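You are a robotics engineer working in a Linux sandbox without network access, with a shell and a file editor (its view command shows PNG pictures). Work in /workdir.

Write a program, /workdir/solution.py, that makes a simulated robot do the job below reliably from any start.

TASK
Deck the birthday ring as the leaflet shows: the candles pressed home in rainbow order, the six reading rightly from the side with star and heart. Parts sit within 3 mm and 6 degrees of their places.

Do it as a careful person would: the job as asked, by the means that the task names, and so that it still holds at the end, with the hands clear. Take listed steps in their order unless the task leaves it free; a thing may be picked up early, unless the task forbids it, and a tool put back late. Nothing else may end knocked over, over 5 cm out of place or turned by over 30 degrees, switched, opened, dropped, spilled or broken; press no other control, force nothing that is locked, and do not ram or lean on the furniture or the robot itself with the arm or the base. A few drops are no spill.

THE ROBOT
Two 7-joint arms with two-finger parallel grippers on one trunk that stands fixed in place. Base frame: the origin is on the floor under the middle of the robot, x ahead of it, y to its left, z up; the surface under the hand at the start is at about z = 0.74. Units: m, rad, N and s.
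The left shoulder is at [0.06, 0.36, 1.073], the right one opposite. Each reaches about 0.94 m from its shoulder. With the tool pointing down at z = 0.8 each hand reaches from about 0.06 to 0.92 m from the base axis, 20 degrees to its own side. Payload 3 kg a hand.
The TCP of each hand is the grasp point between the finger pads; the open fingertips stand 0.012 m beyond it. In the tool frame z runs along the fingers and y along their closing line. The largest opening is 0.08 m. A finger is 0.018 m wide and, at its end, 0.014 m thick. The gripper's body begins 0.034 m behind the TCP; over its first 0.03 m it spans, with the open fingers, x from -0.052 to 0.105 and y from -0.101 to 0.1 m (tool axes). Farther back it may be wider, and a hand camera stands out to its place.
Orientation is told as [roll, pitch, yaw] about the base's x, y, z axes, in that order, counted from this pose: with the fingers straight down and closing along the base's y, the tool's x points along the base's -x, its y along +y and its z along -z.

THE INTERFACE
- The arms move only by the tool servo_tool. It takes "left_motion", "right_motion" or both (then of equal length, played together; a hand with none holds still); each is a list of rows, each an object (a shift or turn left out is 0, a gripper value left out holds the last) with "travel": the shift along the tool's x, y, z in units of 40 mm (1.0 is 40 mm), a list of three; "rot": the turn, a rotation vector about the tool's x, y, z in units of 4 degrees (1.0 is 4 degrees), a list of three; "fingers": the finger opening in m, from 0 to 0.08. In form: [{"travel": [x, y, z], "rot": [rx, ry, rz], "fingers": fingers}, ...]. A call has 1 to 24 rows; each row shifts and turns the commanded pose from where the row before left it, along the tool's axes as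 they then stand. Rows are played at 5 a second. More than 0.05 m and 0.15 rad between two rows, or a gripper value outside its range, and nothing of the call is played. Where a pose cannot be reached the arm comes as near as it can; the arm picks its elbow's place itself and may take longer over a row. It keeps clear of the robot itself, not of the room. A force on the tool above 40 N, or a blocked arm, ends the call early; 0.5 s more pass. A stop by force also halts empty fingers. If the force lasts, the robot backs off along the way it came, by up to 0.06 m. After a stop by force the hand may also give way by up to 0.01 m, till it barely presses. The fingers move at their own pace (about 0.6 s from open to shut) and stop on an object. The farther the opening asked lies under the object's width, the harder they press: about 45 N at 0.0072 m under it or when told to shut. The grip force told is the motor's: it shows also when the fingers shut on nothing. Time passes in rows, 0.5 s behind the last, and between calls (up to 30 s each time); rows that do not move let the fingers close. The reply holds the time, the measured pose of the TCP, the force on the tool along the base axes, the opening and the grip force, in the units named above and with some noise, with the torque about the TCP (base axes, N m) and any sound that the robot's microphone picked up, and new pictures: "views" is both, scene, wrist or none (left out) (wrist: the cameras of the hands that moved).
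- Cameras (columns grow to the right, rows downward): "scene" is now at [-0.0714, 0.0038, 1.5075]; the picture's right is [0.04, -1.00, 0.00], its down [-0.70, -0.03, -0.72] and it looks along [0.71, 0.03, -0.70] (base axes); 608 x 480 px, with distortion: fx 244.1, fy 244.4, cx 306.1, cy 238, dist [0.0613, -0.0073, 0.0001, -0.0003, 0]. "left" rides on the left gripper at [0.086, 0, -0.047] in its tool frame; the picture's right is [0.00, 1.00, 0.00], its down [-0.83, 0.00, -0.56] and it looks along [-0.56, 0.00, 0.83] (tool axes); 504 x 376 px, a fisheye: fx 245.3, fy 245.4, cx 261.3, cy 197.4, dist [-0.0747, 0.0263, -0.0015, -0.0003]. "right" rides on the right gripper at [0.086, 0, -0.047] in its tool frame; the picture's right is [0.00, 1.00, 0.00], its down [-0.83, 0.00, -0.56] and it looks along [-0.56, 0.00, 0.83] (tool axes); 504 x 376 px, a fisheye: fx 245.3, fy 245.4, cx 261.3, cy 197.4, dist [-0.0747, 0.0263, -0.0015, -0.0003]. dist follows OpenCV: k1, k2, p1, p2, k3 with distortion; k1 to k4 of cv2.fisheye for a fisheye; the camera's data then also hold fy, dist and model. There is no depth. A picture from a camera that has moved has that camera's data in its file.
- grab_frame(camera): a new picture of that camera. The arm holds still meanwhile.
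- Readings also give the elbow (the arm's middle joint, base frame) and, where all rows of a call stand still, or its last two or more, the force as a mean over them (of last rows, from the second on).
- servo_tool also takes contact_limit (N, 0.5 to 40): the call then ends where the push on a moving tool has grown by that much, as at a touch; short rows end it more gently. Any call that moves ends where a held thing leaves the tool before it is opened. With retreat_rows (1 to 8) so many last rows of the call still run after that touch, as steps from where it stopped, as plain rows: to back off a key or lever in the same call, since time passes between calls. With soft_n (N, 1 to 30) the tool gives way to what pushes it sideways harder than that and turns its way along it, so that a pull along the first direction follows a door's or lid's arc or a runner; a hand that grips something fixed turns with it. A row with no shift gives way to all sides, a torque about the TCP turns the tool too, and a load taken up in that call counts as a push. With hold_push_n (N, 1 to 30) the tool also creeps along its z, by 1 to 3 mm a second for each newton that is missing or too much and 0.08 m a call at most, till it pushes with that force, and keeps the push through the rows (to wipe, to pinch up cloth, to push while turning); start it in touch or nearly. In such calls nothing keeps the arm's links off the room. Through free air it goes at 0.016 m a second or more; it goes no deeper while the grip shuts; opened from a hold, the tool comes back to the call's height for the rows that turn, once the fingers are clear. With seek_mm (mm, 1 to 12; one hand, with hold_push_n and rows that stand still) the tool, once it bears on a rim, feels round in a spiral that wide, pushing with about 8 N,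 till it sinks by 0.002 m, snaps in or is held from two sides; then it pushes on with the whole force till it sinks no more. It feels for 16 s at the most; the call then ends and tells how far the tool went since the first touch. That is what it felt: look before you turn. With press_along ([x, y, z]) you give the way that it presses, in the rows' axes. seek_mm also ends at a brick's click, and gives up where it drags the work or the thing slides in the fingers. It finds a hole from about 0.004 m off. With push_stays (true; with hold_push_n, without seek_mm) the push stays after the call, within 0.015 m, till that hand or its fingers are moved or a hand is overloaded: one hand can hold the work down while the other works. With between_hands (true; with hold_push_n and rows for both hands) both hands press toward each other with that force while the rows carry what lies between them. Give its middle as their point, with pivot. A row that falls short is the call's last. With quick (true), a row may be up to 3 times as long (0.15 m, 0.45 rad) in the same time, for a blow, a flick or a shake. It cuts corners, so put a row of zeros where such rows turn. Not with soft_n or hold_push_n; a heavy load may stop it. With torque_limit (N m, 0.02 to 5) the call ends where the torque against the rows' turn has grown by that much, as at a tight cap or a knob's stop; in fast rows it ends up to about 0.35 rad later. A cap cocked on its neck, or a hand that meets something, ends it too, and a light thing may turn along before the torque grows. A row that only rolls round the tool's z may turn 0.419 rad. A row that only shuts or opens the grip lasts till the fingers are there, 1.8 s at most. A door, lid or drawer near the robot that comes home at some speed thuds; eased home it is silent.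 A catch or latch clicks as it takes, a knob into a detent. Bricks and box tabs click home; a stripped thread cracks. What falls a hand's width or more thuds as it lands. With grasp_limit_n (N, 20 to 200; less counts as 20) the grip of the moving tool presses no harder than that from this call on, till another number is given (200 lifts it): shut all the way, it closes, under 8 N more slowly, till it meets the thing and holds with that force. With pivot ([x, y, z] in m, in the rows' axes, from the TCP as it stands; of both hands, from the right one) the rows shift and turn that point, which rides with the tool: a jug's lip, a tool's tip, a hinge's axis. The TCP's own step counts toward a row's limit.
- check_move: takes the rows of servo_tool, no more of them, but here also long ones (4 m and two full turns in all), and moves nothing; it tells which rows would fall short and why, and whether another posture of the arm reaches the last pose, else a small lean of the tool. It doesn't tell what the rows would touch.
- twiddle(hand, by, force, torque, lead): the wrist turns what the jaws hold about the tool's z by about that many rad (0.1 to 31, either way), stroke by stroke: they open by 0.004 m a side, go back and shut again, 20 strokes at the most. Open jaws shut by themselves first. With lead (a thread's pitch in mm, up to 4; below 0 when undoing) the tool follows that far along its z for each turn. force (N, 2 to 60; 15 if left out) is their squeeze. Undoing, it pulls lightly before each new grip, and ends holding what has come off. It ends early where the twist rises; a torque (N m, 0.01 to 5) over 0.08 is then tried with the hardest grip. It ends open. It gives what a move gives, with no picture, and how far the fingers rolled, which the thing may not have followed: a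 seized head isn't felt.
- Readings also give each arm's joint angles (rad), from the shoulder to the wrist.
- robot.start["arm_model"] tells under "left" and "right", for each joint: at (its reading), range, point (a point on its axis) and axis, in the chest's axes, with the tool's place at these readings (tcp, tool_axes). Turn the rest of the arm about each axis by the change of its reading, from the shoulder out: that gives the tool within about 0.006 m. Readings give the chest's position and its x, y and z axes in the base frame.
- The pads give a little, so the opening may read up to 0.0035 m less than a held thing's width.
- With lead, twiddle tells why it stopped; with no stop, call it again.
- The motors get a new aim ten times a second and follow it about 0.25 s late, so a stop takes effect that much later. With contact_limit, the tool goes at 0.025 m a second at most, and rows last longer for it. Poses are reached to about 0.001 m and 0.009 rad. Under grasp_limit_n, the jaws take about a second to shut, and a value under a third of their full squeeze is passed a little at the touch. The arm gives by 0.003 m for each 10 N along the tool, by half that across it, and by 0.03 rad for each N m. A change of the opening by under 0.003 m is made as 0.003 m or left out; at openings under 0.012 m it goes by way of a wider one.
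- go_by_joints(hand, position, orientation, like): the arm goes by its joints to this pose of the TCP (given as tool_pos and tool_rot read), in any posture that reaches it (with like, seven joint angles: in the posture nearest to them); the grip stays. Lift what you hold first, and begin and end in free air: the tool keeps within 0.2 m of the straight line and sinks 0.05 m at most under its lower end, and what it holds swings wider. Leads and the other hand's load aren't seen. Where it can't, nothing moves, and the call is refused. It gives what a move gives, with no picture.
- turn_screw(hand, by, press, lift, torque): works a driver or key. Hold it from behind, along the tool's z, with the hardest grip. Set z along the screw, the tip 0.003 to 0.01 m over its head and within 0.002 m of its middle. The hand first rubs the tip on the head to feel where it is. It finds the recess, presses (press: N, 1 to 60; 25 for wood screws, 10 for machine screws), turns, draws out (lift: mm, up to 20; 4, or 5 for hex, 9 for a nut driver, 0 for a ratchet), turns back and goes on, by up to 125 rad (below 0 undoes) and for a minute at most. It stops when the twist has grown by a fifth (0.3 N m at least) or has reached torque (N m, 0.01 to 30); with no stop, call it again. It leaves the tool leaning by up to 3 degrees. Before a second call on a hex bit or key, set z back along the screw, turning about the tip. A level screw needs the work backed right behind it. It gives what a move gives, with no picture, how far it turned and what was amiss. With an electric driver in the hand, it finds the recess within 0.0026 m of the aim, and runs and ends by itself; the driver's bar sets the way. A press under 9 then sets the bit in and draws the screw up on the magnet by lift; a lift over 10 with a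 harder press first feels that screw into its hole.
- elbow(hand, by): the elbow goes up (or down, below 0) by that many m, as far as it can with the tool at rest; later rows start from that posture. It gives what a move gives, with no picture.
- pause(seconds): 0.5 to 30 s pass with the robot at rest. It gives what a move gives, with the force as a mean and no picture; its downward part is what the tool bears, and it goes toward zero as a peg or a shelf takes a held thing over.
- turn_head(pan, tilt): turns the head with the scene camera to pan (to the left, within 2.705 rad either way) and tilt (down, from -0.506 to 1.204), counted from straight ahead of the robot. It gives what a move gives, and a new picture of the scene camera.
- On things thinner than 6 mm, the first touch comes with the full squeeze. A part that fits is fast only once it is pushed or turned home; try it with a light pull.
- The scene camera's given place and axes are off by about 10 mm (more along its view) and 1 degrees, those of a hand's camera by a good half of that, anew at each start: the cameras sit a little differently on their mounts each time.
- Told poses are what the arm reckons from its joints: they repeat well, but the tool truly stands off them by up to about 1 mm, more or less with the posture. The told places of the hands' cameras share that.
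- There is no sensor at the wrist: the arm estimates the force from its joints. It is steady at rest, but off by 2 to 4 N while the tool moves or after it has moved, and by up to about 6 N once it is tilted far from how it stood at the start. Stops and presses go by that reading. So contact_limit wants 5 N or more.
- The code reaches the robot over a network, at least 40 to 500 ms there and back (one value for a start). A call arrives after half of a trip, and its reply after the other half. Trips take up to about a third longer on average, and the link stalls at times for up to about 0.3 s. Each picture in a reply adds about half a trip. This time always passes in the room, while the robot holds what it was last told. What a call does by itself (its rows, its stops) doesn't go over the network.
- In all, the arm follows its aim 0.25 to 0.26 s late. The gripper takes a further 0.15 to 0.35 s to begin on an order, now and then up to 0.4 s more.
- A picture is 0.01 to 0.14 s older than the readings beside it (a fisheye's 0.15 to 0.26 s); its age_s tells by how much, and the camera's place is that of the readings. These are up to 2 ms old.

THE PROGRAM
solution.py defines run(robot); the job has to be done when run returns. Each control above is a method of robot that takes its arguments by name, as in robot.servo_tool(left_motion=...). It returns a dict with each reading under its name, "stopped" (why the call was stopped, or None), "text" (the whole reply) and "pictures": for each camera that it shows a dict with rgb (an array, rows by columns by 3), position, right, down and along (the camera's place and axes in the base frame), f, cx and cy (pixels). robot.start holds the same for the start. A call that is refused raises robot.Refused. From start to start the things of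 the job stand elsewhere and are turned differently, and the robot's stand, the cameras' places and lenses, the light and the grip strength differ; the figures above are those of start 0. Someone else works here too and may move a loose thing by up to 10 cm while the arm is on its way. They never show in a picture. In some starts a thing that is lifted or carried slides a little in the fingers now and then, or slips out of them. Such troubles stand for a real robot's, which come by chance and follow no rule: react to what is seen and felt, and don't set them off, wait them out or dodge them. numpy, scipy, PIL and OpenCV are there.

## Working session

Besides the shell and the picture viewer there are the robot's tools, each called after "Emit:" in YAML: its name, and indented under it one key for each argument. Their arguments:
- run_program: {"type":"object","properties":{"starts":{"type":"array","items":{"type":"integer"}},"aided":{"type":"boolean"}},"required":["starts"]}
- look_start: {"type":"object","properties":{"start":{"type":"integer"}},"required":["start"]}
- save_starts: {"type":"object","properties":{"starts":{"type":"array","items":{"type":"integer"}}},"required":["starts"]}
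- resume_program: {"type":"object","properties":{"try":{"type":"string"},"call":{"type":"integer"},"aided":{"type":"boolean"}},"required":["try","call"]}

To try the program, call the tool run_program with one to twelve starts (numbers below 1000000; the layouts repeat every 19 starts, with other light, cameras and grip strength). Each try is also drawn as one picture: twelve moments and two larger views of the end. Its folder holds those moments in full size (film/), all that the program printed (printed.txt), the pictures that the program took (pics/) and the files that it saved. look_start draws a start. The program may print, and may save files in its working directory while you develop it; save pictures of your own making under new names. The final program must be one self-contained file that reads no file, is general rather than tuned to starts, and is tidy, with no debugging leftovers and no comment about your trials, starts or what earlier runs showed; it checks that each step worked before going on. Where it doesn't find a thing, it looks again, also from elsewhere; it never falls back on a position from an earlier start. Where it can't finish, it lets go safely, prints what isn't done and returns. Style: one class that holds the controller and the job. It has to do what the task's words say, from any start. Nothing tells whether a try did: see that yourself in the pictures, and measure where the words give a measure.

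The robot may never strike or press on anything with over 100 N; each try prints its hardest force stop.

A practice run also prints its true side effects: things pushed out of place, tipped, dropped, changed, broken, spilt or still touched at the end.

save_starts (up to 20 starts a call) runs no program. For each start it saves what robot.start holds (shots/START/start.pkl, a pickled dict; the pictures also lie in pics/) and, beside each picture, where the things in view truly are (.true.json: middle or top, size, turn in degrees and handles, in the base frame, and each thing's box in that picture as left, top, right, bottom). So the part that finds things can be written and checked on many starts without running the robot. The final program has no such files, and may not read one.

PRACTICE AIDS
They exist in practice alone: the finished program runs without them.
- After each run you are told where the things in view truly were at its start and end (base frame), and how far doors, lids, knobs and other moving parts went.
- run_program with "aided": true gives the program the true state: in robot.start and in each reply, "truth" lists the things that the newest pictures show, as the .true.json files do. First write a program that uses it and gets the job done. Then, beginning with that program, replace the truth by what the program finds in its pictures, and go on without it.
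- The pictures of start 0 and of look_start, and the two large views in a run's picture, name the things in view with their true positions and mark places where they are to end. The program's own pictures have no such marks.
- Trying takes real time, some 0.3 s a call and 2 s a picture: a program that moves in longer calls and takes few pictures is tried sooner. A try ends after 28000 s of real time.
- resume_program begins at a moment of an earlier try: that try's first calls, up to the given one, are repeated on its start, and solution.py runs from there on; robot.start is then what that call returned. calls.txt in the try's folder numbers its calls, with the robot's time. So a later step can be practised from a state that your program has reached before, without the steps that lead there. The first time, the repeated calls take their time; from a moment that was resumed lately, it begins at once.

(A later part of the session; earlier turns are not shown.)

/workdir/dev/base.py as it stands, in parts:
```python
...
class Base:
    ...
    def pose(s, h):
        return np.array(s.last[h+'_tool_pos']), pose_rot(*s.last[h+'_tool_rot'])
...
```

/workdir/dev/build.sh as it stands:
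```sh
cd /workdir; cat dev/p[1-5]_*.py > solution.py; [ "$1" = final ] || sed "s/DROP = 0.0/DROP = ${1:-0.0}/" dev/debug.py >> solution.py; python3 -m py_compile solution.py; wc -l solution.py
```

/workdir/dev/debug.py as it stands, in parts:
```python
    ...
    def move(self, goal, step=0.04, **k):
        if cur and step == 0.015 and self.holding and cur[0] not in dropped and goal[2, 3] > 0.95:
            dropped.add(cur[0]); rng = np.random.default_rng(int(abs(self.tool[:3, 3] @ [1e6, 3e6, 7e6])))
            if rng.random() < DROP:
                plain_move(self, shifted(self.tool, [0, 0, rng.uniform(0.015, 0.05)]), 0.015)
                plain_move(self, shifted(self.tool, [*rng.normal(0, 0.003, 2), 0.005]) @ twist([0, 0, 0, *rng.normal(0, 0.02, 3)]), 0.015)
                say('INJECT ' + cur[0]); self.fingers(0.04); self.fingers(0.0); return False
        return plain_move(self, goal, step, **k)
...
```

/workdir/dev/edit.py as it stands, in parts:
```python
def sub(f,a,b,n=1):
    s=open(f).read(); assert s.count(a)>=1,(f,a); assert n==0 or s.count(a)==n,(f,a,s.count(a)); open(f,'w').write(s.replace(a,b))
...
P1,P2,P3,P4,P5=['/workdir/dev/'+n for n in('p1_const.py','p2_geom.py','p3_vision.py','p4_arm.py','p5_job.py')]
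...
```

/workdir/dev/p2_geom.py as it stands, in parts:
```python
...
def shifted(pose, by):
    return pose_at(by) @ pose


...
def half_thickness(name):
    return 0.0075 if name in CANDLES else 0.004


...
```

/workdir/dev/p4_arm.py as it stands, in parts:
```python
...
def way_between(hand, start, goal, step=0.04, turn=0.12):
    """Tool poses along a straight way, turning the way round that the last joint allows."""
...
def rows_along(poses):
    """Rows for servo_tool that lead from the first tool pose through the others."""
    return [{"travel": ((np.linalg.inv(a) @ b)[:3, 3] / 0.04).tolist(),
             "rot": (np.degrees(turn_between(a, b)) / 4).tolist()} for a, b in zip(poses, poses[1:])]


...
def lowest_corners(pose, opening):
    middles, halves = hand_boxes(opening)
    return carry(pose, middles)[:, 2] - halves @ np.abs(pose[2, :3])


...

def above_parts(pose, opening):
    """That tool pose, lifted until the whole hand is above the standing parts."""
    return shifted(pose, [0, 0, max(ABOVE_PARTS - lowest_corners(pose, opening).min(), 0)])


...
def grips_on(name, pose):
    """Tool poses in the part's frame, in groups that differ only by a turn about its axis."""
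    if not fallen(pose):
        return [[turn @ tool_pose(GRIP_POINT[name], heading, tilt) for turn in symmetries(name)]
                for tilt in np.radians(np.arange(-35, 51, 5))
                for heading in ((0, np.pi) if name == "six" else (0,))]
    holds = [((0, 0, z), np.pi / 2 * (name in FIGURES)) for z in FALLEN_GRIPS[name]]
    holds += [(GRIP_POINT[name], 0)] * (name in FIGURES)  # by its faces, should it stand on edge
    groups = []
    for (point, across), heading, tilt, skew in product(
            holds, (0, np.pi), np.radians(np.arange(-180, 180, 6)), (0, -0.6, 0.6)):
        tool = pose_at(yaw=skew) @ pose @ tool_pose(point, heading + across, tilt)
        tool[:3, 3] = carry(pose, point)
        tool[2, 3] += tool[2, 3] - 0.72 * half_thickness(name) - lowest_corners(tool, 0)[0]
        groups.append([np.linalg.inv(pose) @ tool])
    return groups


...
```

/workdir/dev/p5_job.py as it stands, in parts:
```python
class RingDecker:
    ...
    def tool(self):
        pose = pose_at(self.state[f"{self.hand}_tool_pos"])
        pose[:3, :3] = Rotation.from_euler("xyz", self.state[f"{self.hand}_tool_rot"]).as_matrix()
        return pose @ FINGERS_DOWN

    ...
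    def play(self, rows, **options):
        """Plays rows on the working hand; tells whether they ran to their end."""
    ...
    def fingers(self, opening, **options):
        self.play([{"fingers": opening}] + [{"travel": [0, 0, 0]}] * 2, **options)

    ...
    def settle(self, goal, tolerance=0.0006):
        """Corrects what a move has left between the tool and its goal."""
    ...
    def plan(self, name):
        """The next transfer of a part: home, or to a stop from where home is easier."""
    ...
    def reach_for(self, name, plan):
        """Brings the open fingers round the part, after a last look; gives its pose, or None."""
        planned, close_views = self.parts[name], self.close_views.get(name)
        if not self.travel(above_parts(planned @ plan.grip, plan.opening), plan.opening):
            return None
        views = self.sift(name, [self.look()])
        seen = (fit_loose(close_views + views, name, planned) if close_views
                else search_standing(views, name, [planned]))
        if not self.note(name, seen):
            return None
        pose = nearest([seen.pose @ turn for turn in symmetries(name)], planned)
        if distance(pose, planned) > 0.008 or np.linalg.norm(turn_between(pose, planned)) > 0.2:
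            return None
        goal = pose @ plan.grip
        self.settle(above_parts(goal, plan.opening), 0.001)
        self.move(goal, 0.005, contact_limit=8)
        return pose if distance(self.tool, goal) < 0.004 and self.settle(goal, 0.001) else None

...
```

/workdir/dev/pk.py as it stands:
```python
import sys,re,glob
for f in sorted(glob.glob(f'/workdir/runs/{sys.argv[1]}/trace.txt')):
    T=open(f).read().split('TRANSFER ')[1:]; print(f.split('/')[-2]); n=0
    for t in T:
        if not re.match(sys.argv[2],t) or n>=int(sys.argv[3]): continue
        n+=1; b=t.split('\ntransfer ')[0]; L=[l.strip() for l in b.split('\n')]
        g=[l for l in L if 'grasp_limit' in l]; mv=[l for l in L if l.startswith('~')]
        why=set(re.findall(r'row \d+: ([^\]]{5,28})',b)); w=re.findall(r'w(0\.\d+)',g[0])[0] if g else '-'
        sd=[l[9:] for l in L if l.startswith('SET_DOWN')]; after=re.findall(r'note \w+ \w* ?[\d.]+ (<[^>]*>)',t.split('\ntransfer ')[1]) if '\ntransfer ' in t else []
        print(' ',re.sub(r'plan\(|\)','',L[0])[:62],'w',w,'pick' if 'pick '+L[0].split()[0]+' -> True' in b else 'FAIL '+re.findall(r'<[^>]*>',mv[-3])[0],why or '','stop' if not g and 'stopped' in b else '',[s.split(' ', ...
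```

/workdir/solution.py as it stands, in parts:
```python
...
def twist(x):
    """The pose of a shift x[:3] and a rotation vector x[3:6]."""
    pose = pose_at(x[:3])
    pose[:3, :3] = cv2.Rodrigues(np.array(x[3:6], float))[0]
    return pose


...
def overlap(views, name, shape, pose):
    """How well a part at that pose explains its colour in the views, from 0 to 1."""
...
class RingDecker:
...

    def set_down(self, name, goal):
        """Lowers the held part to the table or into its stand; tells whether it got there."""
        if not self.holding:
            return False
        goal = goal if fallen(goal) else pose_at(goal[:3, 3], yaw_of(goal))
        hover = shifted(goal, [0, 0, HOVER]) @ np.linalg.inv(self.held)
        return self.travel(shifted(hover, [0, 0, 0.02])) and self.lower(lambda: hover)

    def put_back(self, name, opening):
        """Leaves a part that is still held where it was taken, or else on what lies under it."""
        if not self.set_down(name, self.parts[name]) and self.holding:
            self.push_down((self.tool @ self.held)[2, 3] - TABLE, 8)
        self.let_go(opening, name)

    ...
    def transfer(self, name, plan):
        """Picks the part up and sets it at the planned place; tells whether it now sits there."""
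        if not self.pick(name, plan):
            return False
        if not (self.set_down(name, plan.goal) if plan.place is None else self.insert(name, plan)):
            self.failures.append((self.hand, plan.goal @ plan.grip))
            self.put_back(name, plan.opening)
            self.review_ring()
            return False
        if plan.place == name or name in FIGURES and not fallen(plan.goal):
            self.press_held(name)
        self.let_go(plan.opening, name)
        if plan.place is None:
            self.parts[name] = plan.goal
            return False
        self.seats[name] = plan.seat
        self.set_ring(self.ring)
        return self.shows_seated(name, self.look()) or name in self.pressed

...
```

```bash
cd /workdir; cat dev/edit.py; python3 - <<'E'
exec(open('/workdir/dev/edit.py').read())
sub(P4,'''def above_parts(pose, opening):''','''def lifted(pose, by):
    """That tool pose, higher by that much, with the same plane midway between its fingers."""
    up = np.array([0, 0, 1]) - pose[2, 1] * pose[:3, 1]
    return shifted(pose, by * up / max(up[2], 0.5))


def above_parts(pose, opening):''')
sub(P4,'''        tool[2, 3] += tool[2, 3] - 0.72 * half_thickness(name) - lowest_corners(tool, 0)[0]
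''','''        tool = lifted(tool, tool[2, 3] - 0.72 * half_thickness(name) - lowest_corners(tool, 0)[0])
''')
sub(P5,'''        self.settle(above_parts(goal, plan.opening), 0.001)
        self.move(goal, 0.005, contact_limit=8)
''','''        near = lifted(goal, 0.025)
        self.settle(above_parts(near, plan.opening), 0.001)
        way = way_between(self.hand, self.tool, near, 0.005) + way_between(self.hand, near, goal, 0.005)
        self.play(rows_along([self.tool] + way), contact_limit=8)
''')
E
sh dev/build.sh; python3 dev/plantest.py | tail -25; grep -n "" runs/037_start12/calls.txt | sed -n 1,5p; grep -n "INJECT" -A12 runs/037_start12/trace.txt | cut -c1-170 | head -40
```

```text
def sub(f,a,b,n=1):
    s=open(f).read(); assert s.count(a)>=1,(f,a); assert n==0 or s.count(a)==n,(f,a,s.count(a)); open(f,'w').write(s.replace(a,b))
def between(f,a,b,new):
    s=open(f).read(); i=s.index(a); j=s.index(b,i) if b else len(s); open(f,'w').write(s[:i]+new+s[j:])
P1,P2,P3,P4,P5=['/workdir/dev/'+n for n in('p1_const.py','p2_geom.py','p3_vision.py','p4_arm.py','p5_job.py')]
D='/workdir/dev/debug.py'
1645 solution.py
0 six l-5 gre r yel l15 ora l20 blu r red l20(c2.9 s0.672) pur r10 hea l sta l 2.5
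1 six l5 gre>red r(c3.4 s0.654) gre l5 yel l10 blu l15 ora r5 pur r25(c2.7 s0.700) red r hea l5 sta l 3.5
2 six l5 gre r yel l blu r ora l5 pur l red l hea l sta l 3.0
3 six r5 gre r yel r blu r ora r pur r red r hea l sta l 2.1
4 six>heart l5(c3.7 s0.602) six r-5 gre r yel r10 ora r20 blu r red r20 pur r hea l sta l 2.1
5 six l-5 gre r yel r blu l ora r pur l5 red r hea l sta l5 3.1
6 six r5 gre r yel r blu r ora r pur r red r hea r sta r 2.1
7 six l20 gre r10 yel r15 blu r ora r pur r5 red r5 hea l sta l10 1.5
8 six l10 gre r yel r5 ora r20 blu r red r25(c2.8 s0.699) pur r5 sta l20 hea l5 2.5
9 six l5 gre r yel l blu r ora l-5 pur r red l hea l sta l 2.9
10 six l5 gre r-5 yel r blu r ora r pur r red r hea l sta l 2.0
11 six l-5 gre r yel l blu l5 ora r pur l red r hea l-5 sta l 2.7
12 six r-5 gre r yel r blu r ora r pur r red r hea l sta l 2.6
13 six l10 gre r yel l10 blu r ora r5 pur r red r hea l sta l 2.8
14 six l-5 gre r yel r blu r ora r pur r red r10 sta l25(c2.8 s0.551) hea l 2.6
15 six l gre r yel r blu r ora r5 pur r red r5 hea l sta l 2.6
16 six l5 gre r yel r10 ora r20 blu r red r25 pur r5 hea l sta l 2.3
17 six l10 gre r yel r blu r ora r pur r red r hea l sta l 2.3
18 six l-5 gre r5 yel r blu r ora r pur r5 red r5 hea l sta l 2.0
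1:1 3.2 s servo_tool
2:2 5.5 s servo_tool
3:3 5.7 s grab_frame
4:4 10.8 s servo_tool
5:5 11.7 s servo_tool
96:  INJECT six
97-  ~3 r <618.5 158.7 889.9 y-38.7 l6.4> F[-0.4, 1.2, -0.9] w0.0399 t88   
98-  ~3 r <618.5 158.7 889.9 y-38.7 l6.4> F[-0.4, 1.2, -0.9] w0.0000 t90   
99-  ~1 r <618.5 158.7 889.9 y-38.7 l6.4> F[-0.4, 1.2, -0.9] w0.0000 t91 pic14  
100-    fit six <626.6 154.8 811.8 y-38.6 l2.2> met 0.00
101-    fit six <626.6 154.8 809.8 y-38.6 l2.2> met 0.00
102-    fit six <626.6 154.8 807.8 y-38.6 l2.2> met 0.00
103-    fit six <626.6 154.8 805.8 y-38.6 l2.2> met 0.00
104-    fit six <626.6 154.8 803.8 y-38.6 l2.2> met 0.00
105-    fit six <626.6 154.8 801.8 y-38.6 l2.2> met 0.00
106-    fit six <626.6 154.8 799.8 y-38.6 l2.2> met 0.00
107-    fit six <626.6 154.8 797.8 y-38.6 l2.2> met 0.00
108-    fit six <626.6 154.8 795.8 y-38.6 l2.2> met 0.00
--
601:  INJECT green
602-  ~3 r <727.6 -407.6 871.6 y-149.6 l2.4> F[-1.7, 1.0, -0.4] w0.0399 t558   
603-  ~3 r <727.6 -407.6 871.6 y-149.6 l2.4> F[-1.6, 1.0, -0.5] w0.0000 t560   
604-  ~1 r <727.6 -407.6 871.6 y-149.6 l2.4> F[-1.7, 1.0, -0.4] w0.0000 t560 pic67  
605-    fit green <728.7 -409.6 800.0 y0.4 l2.5> met 0.00
606-    fit green <728.7 -409.6 798.0 y0.4 l2.5> met 0.00
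607-    fit green <728.7 -409.6 796.0 y0.4 l2.5> met 0.00
608-    fit green <728.7 -409.6 794.0 y0.4 l2.5> met 0.00
609-    fit green <728.6 -409.5 792.1 y0.4 l2.5> met 0.01
610-    fit green <728.7 -409.6 790.0 y0.4 l2.5> met 0.00
611-    fit green <728.7 -409.6 788.0 y0.4 l2.5> met 0.00
612-    fit green <728.8 -409.4 786.1 y0.4 l2.5> met 0.01
613-    fit green <728.6 -409.7 784.0 y0.4 l2.5> met 0.00
--
776:  INJECT yellow
777-  ~3 r <686.0 -298.3 887.9 y-149.4 l1.5> F[1.2, 2.5, -1.1] w0.0399 t644   
778-  ~3 r <686.0 -298.3 887.9 y-149.4 l1.5> F[1.2, 2.5, -1.1] w0.0000 t646   
779-  ~1 r <686.0 -298.3 887.9 y-149.4 l1.5> F[1.2, 2.5, -1.1] w0.0000 t646 pic81  
780-    fit yellow <683.8 -298.2 815.4 y0.6 l1.6> met 0.14
781-    fit yellow <683.9 -298.1 813.4 y0.6 l1.5> met 0.15
782-    fit yellow <683.7 -298.2 811.4 y0.6 l1.6> met 0.16
783-    fit yellow <683.7 -298.2 809.4 y0.6 l1.6> met 0.17
784-    fit yellow <683.7 -298.2 807.4 y0.6 l1.6> met 0.16
785-    fit yellow <683.7 -298.2 805.4 y0.6 l1.6> met 0.17
786-    fit yellow <683.5 -298.3 803.4 y0.6 l1.6> met 0.22
787-    fit yellow <683.4 -298.4 801.4 y0.6 l1.6> met 0.27
```

```bash
cd /workdir; cat dev/p3_vision.py
```

```text
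def make_view(picture, mount):
    """A picture with its camera, whose told pose is corrected by the twist `mount`."""
    told = pose_at(picture["position"])
    axes = np.array([picture["right"], picture["down"], picture["along"]]).T
    told[:3, :3] = Rotation.from_matrix(axes).as_matrix()
    rgb = np.asarray(picture["rgb"], np.float32)
    r, g, b = cv2.split(cv2.GaussianBlur(rgb, (0, 0), 0.7))
    chroma = np.array([r - b, (2 * g - r - b) / np.sqrt(3)]) / (r + g + b + 8)
    bins = np.round((np.clip(chroma, -0.8, 0.8) / 1.6 + 0.5) * (CHROMA_BINS - 1)).astype(int)
    view = SimpleNamespace(
        rgb=rgb, code=bins[0] * CHROMA_BINS + bins[1], maps={}, told=told, pose=told @ twist(mount),
        focal=np.array([picture["f"], picture["fy"]]), fisheye=picture["model"] == "fisheye",
        centre=np.array([picture["cx"], picture["cy"]]), dist=np.array(picture["dist"], float))
    rows, columns = np.indices(rgb.shape[:2])
    valid = np.zeros(rgb.shape[:2], bool)
    valid[3:-3, 3:-3] = True
    if view.fisheye:
        valid &= np.hypot(columns - view.centre[0], rows - view.centre[1]) < 0.94 * view.focal[0]
    fingers = (rows > 0.6 * len(rows)) * view.fisheye * likeness(view, "grey")
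    view.valid = valid.astype(np.float32)
    view.open = (view.valid * (1 - fingers)).astype(np.float32)
    return view


def likeness(view, material):
    if material not in view.maps:
        view.maps[material] = LIKELIHOOD[material][view.code]
    return view.maps[material]


def lens(view, t):
    """The lens's stretch at an angle (fisheye) or a tangent (else) off its axis."""
    terms = view.dist[:4] if view.fisheye else view.dist[:2]
    return 1 + sum(k * t ** (2 * i + 2) for i, k in enumerate(terms))


def project(view, points):
    local = (points - view.pose[:3, 3]) @ view.pose[:3, :3]
    off = np.hypot(local[..., 0], local[..., 1]) + 1e-9
    t = np.minimum(np.arctan2(off, local[..., 2]), 1.5 if view.fisheye else 1.15)
    t = t if view.fisheye else np.tan(t)
    return local[..., :2] * (t * lens(view, t) / off)[..., None] * view.focal + view.centre


def on_level(view, pixel, height):
    """Where a pixel's ray meets that height within the work area, or None."""
    x = (pixel - view.centre) / view.focal
    t = off = np.linalg.norm(x) + 1e-9
    for _ in range(10):
        t = off / lens(view, t)
    t = t if view.fisheye else np.arctan(t)
    ray = view.pose[:3, :3] @ np.r_[x / off * np.sin(t), np.cos(t)]
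    spot = view.pose[:3, 3] + ray * (height - view.pose[2, 3]) / min(ray[2], -1e-6)
    return spot if (WORK_AREA[0] < spot[:2]).all() and (spot[:2] < WORK_AREA[1]).all() else None


def sample(image, pixels):
    """Image values at a two-dimensional array of pixels; zero outside."""
    pixels = pixels.astype(np.float32)
    return cv2.remap(image, pixels[..., 0], pixels[..., 1], cv2.INTER_LINEAR)


def solve(residuals, x, slack, scale):
    """Robust least squares on pixel residuals, with x held near zero within `slack`."""
    for _ in range(6):
        r = residuals(x)
        jacobian = np.array([(residuals(x + 1e-5 * e) - r) / 1e-5 for e in np.eye(len(x))])
        weighted = jacobian / (scale ** 2 + r ** 2) / 4
        x = x - np.linalg.solve(weighted @ jacobian.T + np.diag(slack ** -2.0),
                                weighted @ r + x / slack ** 2)
    return x


def silhouette(view, shape, pose):
    """A shape's mask in a window of the picture, the window, and its pieces' outlines."""
    pixels = np.split(project(view, carry(pose, np.vstack(shape))).astype(np.float32),
                      np.cumsum([len(piece) for piece in shape])[:-1])
    low, high = np.vstack(pixels).min(0), np.vstack(pixels).max(0)
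    pad = 4 + 0.15 * (high - low).max()
    size = np.array(view.valid.shape[::-1])
    low = np.clip(low - pad, 0, size - 2).astype(int)
    high = np.clip(high + pad, low + 2, size).astype(int)
    mask = np.zeros(3 * (high - low)[::-1], np.uint8)
    hulls = [cv2.convexHull(p, returnPoints=False)[:, 0] for p in pixels]
    for p, hull in zip(pixels, hulls):
        cv2.fillConvexPoly(mask, np.round((p[hull] - low) * 3 + 1).astype(np.int32), 255)
    mask = cv2.resize(mask, tuple(high - low), interpolation=cv2.INTER_AREA) / np.float32(255)
    return mask, np.s_[low[1]:high[1], low[0]:high[0]], pixels, hulls


def overlap(views, name, shape, pose):
    """How well a part at that pose explains its colour in the views, from 0 to 1."""
    total, weight = 0.0, 0.15
    for view in views:
        mask, window, _, _ = silhouette(view, shape, pose)
        own = likeness(view, name)[window] * view.valid[window]
        other = view.open[window] * np.clip(1 - likeness(view, "painted")[window], 0, 1)
        hit, miss = (own * mask).sum(), (other * mask).sum()
        seen = (hit + miss) / (mask.sum() + 20)
        total += seen * hit / (own.sum() + miss + 1)
        weight += seen
    return total / weight


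def part_edges(view, shape, pose):
    """Points of a shape on its outline in a view, with the outline's outward normals."""
    mask, window, pixels, hulls = silhouette(view, shape, pose)
    points, normals = [], []
    for piece, p, hull in zip(shape, pixels, hulls):
        for a, b in zip(hull, np.roll(hull, -1)):
            step = p[b] - p[a]
            length = np.linalg.norm(step) + 1e-6
            count = int(min(length, 300) / 2.5) + 1
            points += [piece[a] + (piece[b] - piece[a]) * (i + 0.5) / count for i in range(count)]
            normals += [np.array([step[1], -step[0]]) / length] * count
    points, normals = np.array(points), np.array(normals)
    at = project(view, carry(pose, points))
    beyond = at + 2.0 * normals - [window[1].start, window[0].start]
    free = np.nonzero(sample(mask, beyond[None])[0] < 0.15)[0]
    free = free[np.unique(np.round(at[free] / 2), axis=0, return_index=True)[1]]
    return points[free], normals[free]


def ring_edges_in(view, pose):
    """The ring's edge points that stand out in a view, with their normals off the wood."""
    points, ways = carry(pose, RING_POINTS), RING_WAYS @ pose[:3, :3].T
    at = project(view, points)
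    along = project(view, points + 1e-4 * np.cross(pose[:3, 2], ways)) - at
    normals = along[:, ::-1] * [1, -1] / (np.linalg.norm(along, axis=1)[:, None] + 1e-12)
    normals *= np.sign(((project(view, points + 1e-4 * ways) - at) * normals).sum(1))[:, None]
    shown = ((view.pose[:3, 3] - points) * ways).sum(1) < 0
    shown |= ~RING_RIMS
    return RING_POINTS[shown], normals[shown]


def match_edges(view, name, shape, pose, reach):
    """Finds the edges of a part or the ring within `reach` pixels of where that pose puts them."""
    if name == "ring":
        points, normals = ring_edges_in(view, pose)
        own = likeness(view, "wood")
        signal = own * view.rgb[..., 2]
    else:
        points, normals = part_edges(view, shape, pose)
        signal = own = likeness(view, name)
    if len(points) == 0:
        return points, normals, normals, 0
    steps = np.arange(-reach - 3, reach + 3.1, 0.5)
    at = project(view, carry(pose, points))
    lines = at[:, None] + steps[:, None] * normals[:, None]
    slope = np.linalg.norm(gaussian_filter1d(sample(view.rgb, lines), 1.4, 1, order=1), axis=2)
    level, own = sample(signal, lines), sample(own * view.valid, lines)
    fall = 1 - level[:, 10:] / (level[:, :-10] + 1e-3)
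    gate = (own[:, :-10] > 0.5) & (fall > 0.25) & (sample(view.valid, lines)[:, 10:] > 0.9)
    before, middle, after = slope[:, 4:-6], slope[:, 5:-5], slope[:, 6:-4]
    strength = middle * gate * (middle >= before) * (middle > after)
    best = np.arange(len(points)), strength.argmax(1)
    found = strength[best] > 1.5
    bend = np.minimum(before[best] - 2 * middle[best] + after[best], -1e-6)
    offset = steps[5:-5][best[1]] + 0.25 * (before[best] - after[best]) / bend
    expected = sample(view.open, at[None])[0] > 0.5
    return points[found], (at + offset[:, None] * normals)[found], normals[found], expected.sum()


def edge_errors(view, pose, match):
    points, pixels, normals, _ = match
    return ((project(view, carry(pose, points)) - pixels) * normals).sum(1)


def refine(views, name, shape, pose, slack, prior=None, pivot=(0, 0, 0), reaches=(6, 3, 2)):
    """Fits a pose to edges, within `slack` of the prior; gives it with the share of edges met."""
    hinge, back = (pose if prior is None else prior) @ pose_at(pivot), pose_at(-np.array(pivot))
    start = pose @ pose_at(pivot)
    x = np.r_[(np.linalg.inv(hinge) @ start)[:3, 3], turn_between(hinge, start)]

    def errors(y):
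        return np.concatenate([edge_errors(view, hinge @ twist(y) @ back, match)
                               for view, match in zip(views, matches)])

    for reach in reaches:
        matches = [match_edges(view, name, shape, hinge @ twist(x) @ back, reach) for view in views]
        x = solve(errors, x, np.array(slack), reach / 4)
    met = (np.abs(errors(x)) < 1.0).sum() / (sum(match[3] for match in matches) + 20)
    return hinge @ twist(x) @ back, met


def level_map(view, image, height, xs, ys):
    x, y = np.meshgrid(xs, ys, indexing="ij")
    return sample(image, project(view, np.stack([x, y, np.full_like(x, height)], -1)))


def search_ring(view):
    """The ring's rough pose in one view: a wooden annulus, turned so that its places fit."""
    xs, ys = (np.arange(low, high, 0.004) for low, high in WORK_AREA.T)
    clear = view.open * (1 - likeness(view, "painted"))
    wood = level_map(view, clear * (2 * likeness(view, "wood") - 1), RING_TOP, xs, ys)
    radius = np.hypot(*np.mgrid[-38:39, -38:39]) * 0.004
    kernel = np.where((radius > RING_INNER) & (radius < RING_OUTER), 1.0, -0.8 * (radius < 0.15))
    score = np.minimum(cv2.filter2D(wood, -1, kernel),
                       2.5 * cv2.filter2D(wood, -1, np.maximum(kernel, 0)))
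    i, j = np.unravel_index(score.argmax(), score.shape)
    pose, _ = refine([view], "ring", None, pose_at([xs[i], ys[j], RING_TOP]),
                     [0.01, 0.01, 0.02, 0.01, 0.01, 1e-4], reaches=(24, 12, 5))
    turns = [pose @ pose_at(yaw=yaw) for yaw in np.radians(np.arange(0, 40, 2.0))]
    pose = max(turns, key=lambda turned: places_met(view, turned))
    turns = [pose @ pose_at(yaw=yaw) for yaw in np.radians(np.arange(0, 360, 40))]
    return max(turns, key=lambda turned: places_met(view, turned))


def places_met(view, pose):
    """How many edge points of the ring's sockets and slots are found where that pose puts them."""
    match = match_edges(view, "ring", None, pose, 2)
    inside = np.abs(np.hypot(match[0][:, 0], match[0][:, 1]) - RING_PLACES) < 0.02
    return np.exp(-edge_errors(view, pose, match)[inside] ** 2 / 4).sum()


def fit_mount(views, poses):
    """The camera's mounting twist and the ring's pose, from the ring as fitted in each view."""
    matches = [match_edges(view, "ring", None, pose, 2) for view, pose in zip(views, poses)]
    flat = pose_at([*np.median([p[:2, 3] for p in poses], 0), RING_TOP], yaw_of(poses[0]))

    def errors(x):
        for view in views:
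            view.pose = view.told @ twist(x[:6])
        return [edge_errors(view, flat @ twist(x[6:]), m) for view, m in zip(views, matches)]

    x = np.zeros(12)
    slack = np.array([0.01, 0.01, 0.02, 0.03, 0.03, 0.03, 0.1, 0.1, 1e-4, 1e-4, 1e-4, 1.0])
    for scale in (10, 2, 0.7):
        x = solve(lambda y: np.concatenate(errors(y)), x, slack, scale)
    return x[:6], flat @ twist(x[6:]), [np.median(np.abs(e)) for e in errors(x)]


def without(view, parts):
    """The view with the pixels left out that these parts account for."""
    valid = view.valid.copy()
    for name, pose in parts.items():
        mask, window, _, _ = silhouette(view, shape_of(name, pose), pose)
        valid[window] *= cv2.dilate(mask, np.ones((9, 9))) < 0.1
    return SimpleNamespace(**{**vars(view), "valid": valid, "open": view.open * valid})


def colour_spots(views, name):
    """Up to three points over the table at which the views agree on a part's colour, best first."""
    xs, ys = (np.arange(low, high, 0.005) for low, high in WORK_AREA.T)
    zs = TABLE + np.arange(0.005, 0.09, 0.015)
    shown, refuted = np.array([
        [[level_map(view, image, z, xs, ys) for z in zs]
         for image in (view.valid * likeness(view, name), view.open * (1 - likeness(view, "painted")))]
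        for view in views]).swapaxes(0, 1)
    hull = shown.mean(0) ** 2 * np.clip(1 - refuted, 0, 1).prod(0)
    z, x, y = np.meshgrid(zs, xs, ys, indexing="ij")
    spots = []
    for _ in range(3):
        peak = cv2.GaussianBlur(hull.sum(0), (0, 0), 4).argmax()
        near = hull * (np.hypot(x - x.flat[peak], y - y.flat[peak]) < 0.07)
        if near.sum() > 8:
            spots.append(np.array([np.average(axis, weights=near) for axis in (x, y, z)]))
        hull = hull - near
    return spots


def crowd_of(spots):
    """The middle of the thickest crowd among the spots."""
    apart = np.linalg.norm(np.array(spots)[:, None] - spots, axis=2)
    return np.mean(spots, 0, where=apart[np.minimum(apart, 0.13).sum(1).argmin(), :, None] < 0.13)


def climb(views, name, shape, guesses, freedoms, count):
    """The best few guesses, each shifted and turned until it best explains the part's colour."""
    extra = np.diag([1, 1, 1, 30, 30, 30])[freedoms]
    moves = np.vstack([np.c_[circle(1, 6), np.zeros((6, 3))], extra, -extra])
    scored = sorted(((overlap(views, name, shape, p), p) for p in guesses), key=lambda s: -s[0])
    tops = []
    for score, pose in scored[:count]:
        for step in (0.008, 0.004, 0.002, 0.001):
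            for _ in range(6):
                centre = carry(pose, middle_of(name))
                trials = [shifted(twist(step * move) @ shifted(pose, -centre), centre) for move in moves]
                scores = [overlap(views, name, shape, trial) for trial in trials]
                if max(scores) <= score:
                    break
                score, pose = max(scores), trials[np.argmax(scores)]
        tops.append((score, pose))
    return [pose for _, pose in sorted(tops, key=lambda top: -top[0])]


def sighting(views, name, shape, pose, met):
    """A fitted pose, with how well it explains the views; zero where it does so too poorly."""
    covered = overlap(views, name, shape, pose)
    return SimpleNamespace(pose=pose, score=(met + covered) * (met > 0.35 and covered > 0.45))


def search_standing(views, name, postures):
    """The best sighting of a part that stands in a hole, in one of the postures, at any blob."""
    shape, middle = SEATED_SHAPES[name], middle_of(name) + [0, 0, 0.008 * (name in CANDLES)]
    guesses, spots = list(postures[:1]), []
    for view in views:
        _, _, stats, centres = cv2.connectedComponentsWithStats(
            (likeness(view, name) * view.valid > 0.5).astype(np.uint8))
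        for blob in 1 + np.argsort(-stats[1:, cv2.CC_STAT_AREA])[:5]:
            spot = on_level(view, centres[blob], carry(postures[0], middle)[2])
            if (stats[blob, cv2.CC_STAT_AREA] > 15 and spot is not None
                    and all(np.linalg.norm(spot - other) > 0.008 for other in spots)):
                spots.append(spot)
                guesses += [shifted(p, spot - carry(p, middle)) for p in postures]
    pose = climb(views, name, shape, guesses, [5] * (len(postures) > 1), 4)[0]
    spin = 0.1 if name in FIGURES else 1e-4
    upright, leaning = (refine(views, name, shape, pose, [0.01, 0.01, 0.0006, lean, lean, spin],
                               pivot=(0, 0, 0.01), reaches=(8, 5, 3, 2)) for lean in (0.005, 0.05))
    return sighting(views, name, shape, *(leaning if leaning[1] > upright[1] + 0.12 else upright))


def search_loose(views, name, spot):
    """The best sighting of a part that rests near a spot in any way at all.

    A part looks much the same with another end or lobe as its foot, so each of those is tried.
    """
    shape, hub = FREE_SHAPES[name], pose_at(middle_of(name))
    turns = Rotation.random(400 if name in CANDLES else 2000, random_state=0).as_rotvec()
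    guesses = [twist([*spot, *turn]) @ np.linalg.inv(hub) for turn in turns]
    poses = climb(views, name, shape, guesses, [2, 3, 4, 5], 8)[:3]
    ends = {"star": 5, "heart": 3}.get(name, 2)
    turned = [poses[0] @ hub @ twist([0, 0, 0, 0, 2 * np.pi * i / ends, 0]) @ np.linalg.inv(hub)
              for i in range(1, ends)]
    poses += climb(views, name, shape, turned, [2, 3, 4, 5], ends)
    return max((fit_loose(views, name, pose) for pose in poses),
               key=lambda seen: seen.score + end_shows(views, name, seen.pose))


def end_shows(views, name, pose):
    """How well the views show a candle's pale wick, or a figure's wooden tab, at that pose."""
    heights = (0.097, 0.102) if name in CANDLES else (0.004, 0.012)
    points = carry(pose, np.outer(np.linspace(*heights, 4), [0, 0, 1]))
    return np.mean([sample(view.rgb.min(2) / 255 if name in CANDLES else 0.3 * likeness(view, "wood"),
                           project(view, points[None])) for view in views])


def fit_loose(views, name, pose):
    """Fits a part near a pose: flat on the table, ring or a stand, unless the views say otherwise."""
    shape, middle = FREE_SHAPES[name], middle_of(name)
    slack = np.array([0.005, 0.005, 0.005, 0.1, 0.1, 0.1 if name in FIGURES else 1e-4])
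    pose, met = refine(views, name, shape, pose, slack, pivot=middle)
    if name in CANDLES:
        pose = pose @ pose_at(yaw=np.arctan2(-pose[2, 1], -pose[2, 0]))  # makes its y axis level
    free = sighting(views, name, shape, pose, met)
    low = carry(pose, middle)[2] - half_thickness(name) < TABLE + 0.013
    flat = flattened(name, pose, TABLE if low else RING_TOP + 0.001)
    upward = np.abs(flat[2, :3]) > 0.5
    slack *= np.where(np.r_[upward, ~upward], 0.02, 1)
    flat = sighting(views, name, shape, *refine(views, name, shape, flat, slack, pivot=middle))
    margin = 0.25 if np.linalg.norm(turn_between(flat.pose, free.pose)) < 0.2 else 0.1
    return flat if flat.score > free.score - margin else free


def fit_held(view, name, tool, held, give, slides=(0,)):
    """A held part's pose in the tool's frame, after one of these slides, and its share of edges met.

    A figure between flat pads shows only its edge, from which little but its place across is sure.
    """
    grip, shape = np.linalg.inv(held), FREE_SHAPES[name]
    along = 1e-5 if name in FIGURES and not by_edges(name, grip) else 1
    slack = [along * give, give, along * give / 3, 0.006, along * 0.006, 1e-4]
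    fits = []
    for slide in slides:
        pose, met = refine([view], name, shape, shifted(tool @ held, [0, 0, -slide]), slack,
                           pivot=grip[:3, 3], reaches=(4, 2) if give < 0.001 else (8, 5, 3, 2))
        fits.append((met + overlap([view], name, shape, pose) + 0.08 * (abs(slide) < 1e-4), met, pose))
    _, met, pose = max(fits, key=lambda fit: fit[0])
    return np.linalg.inv(tool) @ pose, met


def stands_upright(view, name, pose):
    """Whether a view along a figure's edge shows it standing straight, near that pose."""
    pose, met = refine([view], name, SEATED_SHAPES[name], pose_at(pose[:3, 3], yaw_of(pose)),
                       [0.002, 0.002, 0.0006, 0.05, 0.005, 0.01], pivot=(0, 0, 0.01),
                       reaches=(12, 8, 5, 3, 2))
    return met > 0.35 and lean_of(pose) < np.radians(2)


def bare_spots(view):
    """The roomiest spots of bare cloth in front of the robot: to its right, ahead, to its left."""
    xs, ys = np.arange(0.1, 0.9, 0.01), np.arange(-0.7, 0.7, 0.01)
    bare = level_map(view, likeness(view, "cloth") * view.valid, TABLE, xs, ys) > 0.5
    room = 0.01 * cv2.distanceTransform(bare.astype(np.uint8), cv2.DIST_L2, 5)
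    x, y = np.meshgrid(xs, ys, indexing="ij")
    spots = []
    for side in (-0.25, 0.0, 0.25):
        best = np.argmax(np.minimum(room, 0.15) - 0.3 * np.hypot(x - 0.5, y - side))
        if room.flat[best] > 0.08:
            spots.append(np.array([x.flat[best], y.flat[best], TABLE]))
    return spots


def leaflet_face(across, up):
    """Points of the leaflet's face in its own frame: mid lower edge, x away from the reader."""
    _, depth, height = LEAFLET
    share = np.asarray(up) / np.hypot(depth, height)
    return np.stack(np.broadcast_arrays(depth * share, across, TABLE + height * share), -1)


def leaflet_scores(view, guesses, margin):
    """For rows of x, y and yaw: how well pale paper ends at the leaflet's outline there."""
    half, slant = LEAFLET[0], np.hypot(*LEAFLET[1:])
    t = np.linspace(0.05, 0.95, 10)
    across, up, flat = (2 * t - 1) * half, t * slant, np.ones_like(t)
    points = np.stack([leaflet_face(np.r_[across, across, flat * (half - m), flat * (m - half)],
                                    np.r_[flat * m, flat * (slant - m), up, up])
                       for m in (margin, -margin)]).reshape(-1, 3)
    x, y, yaw = guesses.T[..., None]
    cos, sin = np.cos(yaw), np.sin(yaw)
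    pixels = project(view, np.stack(np.broadcast_arrays(
        x + cos * points[:, 0] - sin * points[:, 1], y + sin * points[:, 0] + cos * points[:, 1],
        points[:, 2]), -1))
    paper = view.rgb.min(2) * np.clip(1 - likeness(view, "wood") - likeness(view, "painted"), 0, 1)
    inside, outside = np.split(sample(paper, pixels), 2, axis=1)
    seen = np.minimum(*np.split(sample(view.open, pixels), 2, axis=1))
    return (seen * np.clip((inside - outside) / (inside + outside + 40), -0.2, 0.2)).mean(1) / 0.2


def fit_leaflet(views, pose):
    """The leaflet's pose near a rough one, narrowed down by its outline in the views."""
    guesses = np.array([[*pose[:2, 3], yaw_of(pose)]])
    for step, margin in ((0.015, 0.014), (0.006, 0.008), (0.002, 0.004)):
        around = np.mgrid[-2:3, -2:3, -2:3].reshape(3, -1).T * [step, step, 3 * step]
        guesses = (guesses[:, None] + around).reshape(-1, 3)
        scores = sum(leaflet_scores(view, guesses, margin) for view in views)
        guesses = guesses[np.argsort(-scores, kind="stable")[:3]]
    return pose_at([*guesses[0, :2], 0], guesses[0, 2])


def search_leaflet(view):
    guesses = np.mgrid[0.5:1.15:0.02, -0.5:0.51:0.02, -0.8:0.81:0.1].reshape(3, -1).T
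    scores = np.concatenate([leaflet_scores(view, some, 0.014) for some in np.array_split(guesses, 8)])
    x, y, yaw = guesses[scores.argmax()]
    return fit_leaflet([view], pose_at([x, y, 0], yaw))
```

```bash
cd /workdir; awk '$2>84 && $2<100' runs/037_start12/calls.txt
```

```text
38 84.9 s servo_tool
39 85.8 s servo_tool
40 87.5 s servo_tool
41 90.0 s servo_tool
42 91.0 s servo_tool
43 93.1 s servo_tool
44 94.0 s servo_tool
```

Emit:
resume_program:
  try: "037_start12"
  call: 42
  aided: true

```text
start 12: the program ran to its end; ended at 548 s after 239 calls; force stops 0; side effects: none; picture: runs/038_start12/film.png
truly, at the start (base frame, m): birthday ring middle [0.579, -0.106, 0.753], turned 169.0 degrees; number six middle [0.624, 0.153, 0.801], turned -36.0 degrees; wooden star middle [0.595, 0.113, 0.785], turned -36.0 degrees; wooden heart middle [0.654, 0.194, 0.783], turned -36.0 degrees; birthday candle middle [0.736, -0.358, 0.797], turned -97.0 degrees; birthday candle middle [0.67, -0.4, 0.797], turned -97.0 degrees; birthday candle middle [0.683, -0.3, 0.797], turned -97.0 degrees; birthday candle middle [0.73, -0.407, 0.797], turned -97.0 degrees; birthday candle middle [0.677, -0.35, 0.797], turned -97.0 degrees; birthday candle middle [0.742, -0.308, 0.797], turned -97.0 degrees; figure holder middle [0.624, 0.153, 0.753], turned -126.0 degrees; candle block middle [0.706, -0.354, 0.754], turned -97.0 degrees
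truly, at the end (base frame, m): birthday ring middle [0.578, -0.107, 0.753], turned 169.0 degrees; number six middle [0.559, -0.205, 0.801], turned 169.0 degrees; wooden star middle [0.629, -0.021, 0.785], turned -11.0 degrees; wooden heart middle [0.562, -0.008, 0.783], turned -11.0 degrees; birthday candle middle [0.672, -0.074, 0.798], turned 40.0 degrees; birthday candle middle [0.671, -0.142, 0.798], turned 10.0 degrees; birthday candle middle [0.627, -0.194, 0.798], turned -63.0 degrees; birthday candle middle [0.5, -0.17, 0.798], turned -124.0 degrees; birthday candle middle [0.478, -0.105, 0.798], turned -108.0 degrees; birthday candle middle [0.502, -0.041, 0.798], turned -109.0 degrees; raisin box middle [0.53, 0.82, 0.749], turned -10.0 degrees
The ring is decked.
cpu 21 s
```

```bash
cd /workdir; python3 dev/pk.py '038_start12' six 6 | cut -c1-260; python3 dev/falltest.py 19 1 | tail -5; awk 'length>105{print FILENAME": "FNR": "length}' dev/p[1-5]_*.py
```

```text
038_start12
  six right six 1.7 <-7.5 0.0 94.3 y-0.0 l6.0> w 0.0075 pick    => []
0 red [ 0.85 -0.02] r0.19 NONE 1s
3 star [0.46 0.25] r0.08 NONE 1s
7 heart [0.96 0.31] r0.15 NONE 1s
Counter({('fig', True): 10, ('can', True): 6, ('fig', False): 2, ('can', False): 1}) 137.26819252967834
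```

View /workdir/runs/038_start12/film.png

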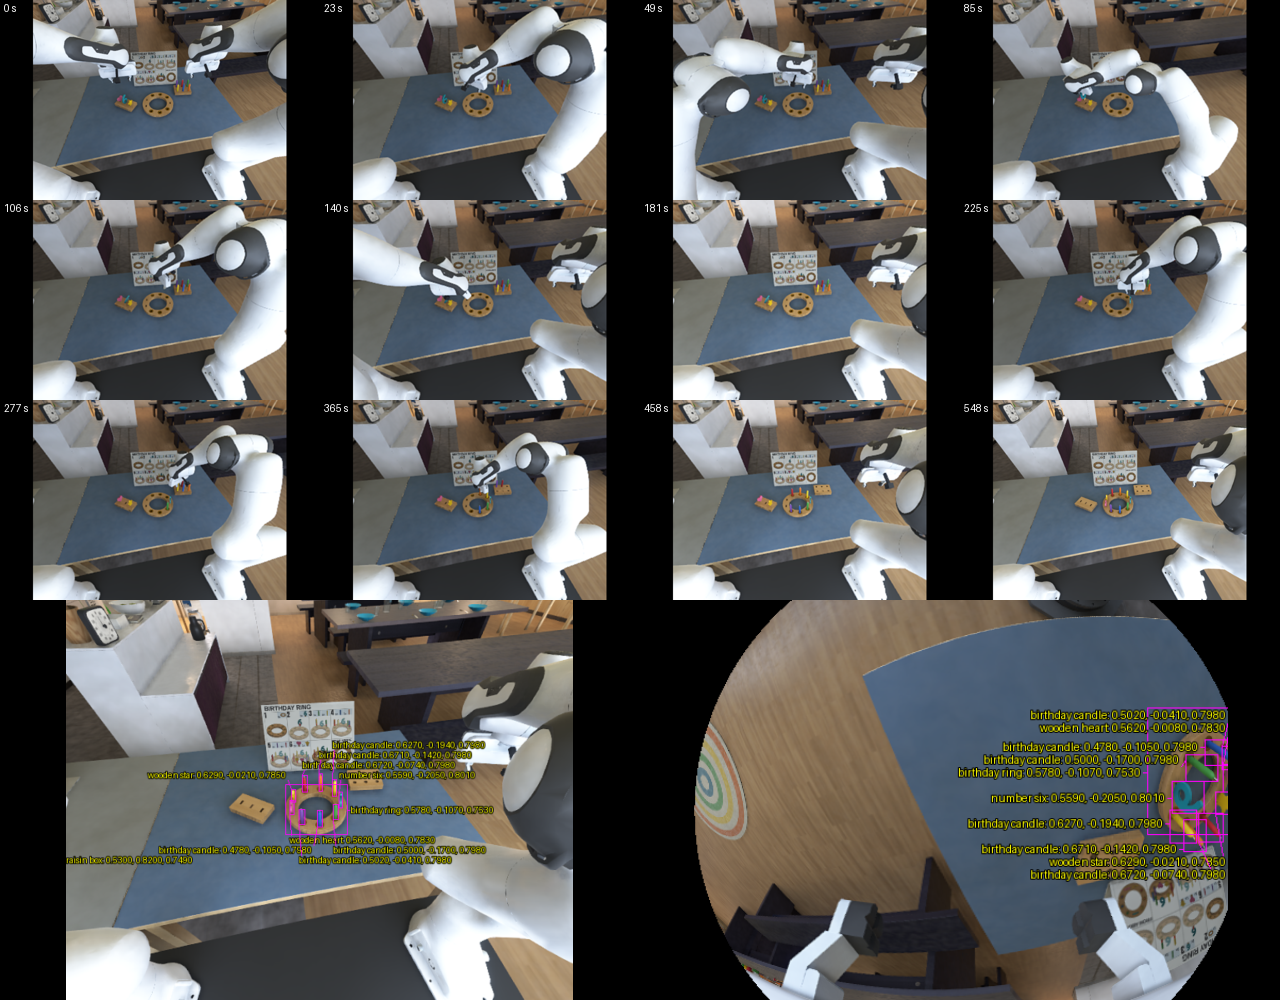

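```bash
cd /workdir; mkdir -p dev/bak8; cp dev/p[1-5]_*.py dev/debug.py dev/bak8/; sh dev/build.sh final; python3 - <<'E'
import ast,re,collections
s=open('/workdir/solution.py').read(); t=ast.parse(s)
names=collections.Counter(n.id for n in ast.walk(t) if isinstance(n,ast.Name) and isinstance(n.ctx,ast.Load))
attrs=collections.Counter(n.attr for n in ast.walk(t) if isinstance(n,ast.Attribute) and isinstance(n.ctx,ast.Load))
for n in t.body:
    if isinstance(n,ast.FunctionDef) and not names[n.name]: print('unused fn',n.name)
    if isinstance(n,ast.Assign):
        for x in ast.walk(n.targets[0]):
            if isinstance(x,ast.Name) and not names[x.id]: print('unused const',x.id)
    if isinstance(n,(ast.Import,ast.ImportFrom)):
        for a in n.names:
            if not names[a.asname or a.name]: print('unused import',a.name)
    if isinstance(n,ast.ClassDef):
        for m in n.body:
            if isinstance(m,ast.FunctionDef) and not attrs[m.name]: print('unused method',m.name)
for f in ast.walk(t):
    if isinstance(f,ast.FunctionDef):
        loads={n.id for n in ast.walk(f) if isinstance(n,ast.Name) and isinstance(n.ctx,ast.Load)}
        for a in f.args.args:
            if a.arg not in loads and a.arg!='self': print('unused arg',f.name,a.arg)
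        for n in ast.walk(f):
            if isinstance(n,ast.Name) and isinstance(n.ctx,ast.Store) and n.id not in loads and n.id!='_': print('unused var',f.name,n.id)
L=s.split('\n')
for i,l in enumerate(L):
    if re.match(r'(def|class) ',l) and not (L[i-1]=='' and L[i-2]=='' and L[i-3]!=''): print('spacing',i+1,l)
    if l!=l.rstrip(): print('trail',i+1)
print(max(map(len,L)), sum(len(l)>100 for l in L))
print(re.findall(r'open\(|pickle|truth|start \d|trial|debug',s))
E
grep -n "print(" solution.py; sed -n 66,80p solution.py
```

```text
1542 solution.py
unused method __init__
unused fn run
unused arg set_down name
105 32
['trial', 'trial', 'trial', 'trial', 'trial']
1518:            print(f"Not at its place: {', '.join(astray)}.")
1520:            print(f"Not heard to snap home: {', '.join(loose)}.")
1522:            print("The ring is decked.")
1533:            print(f"Stopped: {trouble}.")
          (2, 1.6), (-2, -1.6), (2, -1.6), (-2, 1.6), (4.5, 0), (-4.5, 0))
# Where a part is gripped: on solid wood or wax, since the pads can catch in an opening.
GRIP_POINT = {**dict.fromkeys(CANDLES, (0, 0, 0.072)), "six": (-0.007, 0, 0.078),
              "star": (0, 0, 0.056), "heart": (0, 0, 0.055)}
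# How far from its foot a fallen part may be gripped: a figure by its waist or its tab.
FALLEN_GRIPS = {**dict.fromkeys(CANDLES, (0.072, 0.052, 0.018)), "six": (0.046, 0.008),
                "star": (0.052, 0.008), "heart": (0.051, 0.008)}


def pose_at(position=(0, 0, 0), yaw=0.0):
    pose = np.eye(4)
    pose[:2, :2] = [[np.cos(yaw), -np.sin(yaw)], [np.sin(yaw), np.cos(yaw)]]
    pose[:3, 3] = position
    return pose
```

```bash
cd /workdir; python3 - <<'E'
exec(open('/workdir/dev/edit.py').read())
sub(P5,'def set_down(self, name, goal):','def set_down(self, goal):')
sub(P5,'self.set_down(name, self.parts[name])','self.set_down(self.parts[name])')
sub(P5,'self.set_down(name, plan.goal)','self.set_down(plan.goal)')
sub(P3,'''                trials = [shifted(twist(step * move) @ shifted(pose, -centre), centre) for move in moves]
                scores = [overlap(views, name, shape, trial) for trial in trials]
''','''                moved = [shifted(twist(step * move) @ shifted(pose, -centre), centre) for move in moves]
                scores = [overlap(views, name, shape, other) for other in moved]
''')
sub(P3,'trials[np.argmax(scores)]','moved[np.argmax(scores)]')
E
sh dev/build.sh final; grep -n "set_down\|trial" solution.py; md5sum solution.py; cat dev/check.py
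```

```text
1542 solution.py
1403:    def set_down(self, goal):
1413:        if not self.set_down(self.parts[name]) and self.holding:
1449:        if not (self.set_down(plan.goal) if plan.place is None else self.insert(name, plan)):
cd3d1ff43e51a9a314e0ef03eff585aa  solution.py
"""Reads lines 'start | ring x y yaw | six x y z yaw | star .. | heart .. | 6 x candle x y z' and prints errors."""
import sys, numpy as np
A=dict(six=90,star=250,heart=290,red=210,orange=170,yellow=130,green=50,blue=10,purple=330)
Z=dict(six=801,star=785,heart=783)
for l in sys.stdin:
    if not l.strip(): continue
    f=[[float(x) for x in p.split()] for p in l.split('|')]; x,y,yaw=f[1]; e=[];t=[]
    for (n,a),p in zip(A.items(),f[2:]):
        b=np.radians(a+yaw); e.append(np.linalg.norm([p[0]-x-100*np.cos(b),p[1]-y-100*np.sin(b),p[2]-Z.get(n,798)]))
        if n in Z: m=360 if n=='six' else 180; t.append(abs((p[3]-yaw+m/2)%m-m/2))
    print(int(f[0][0]),len(e),'parts, worst %.1f mm, %.0f deg'%(max(e),max(t)))
```

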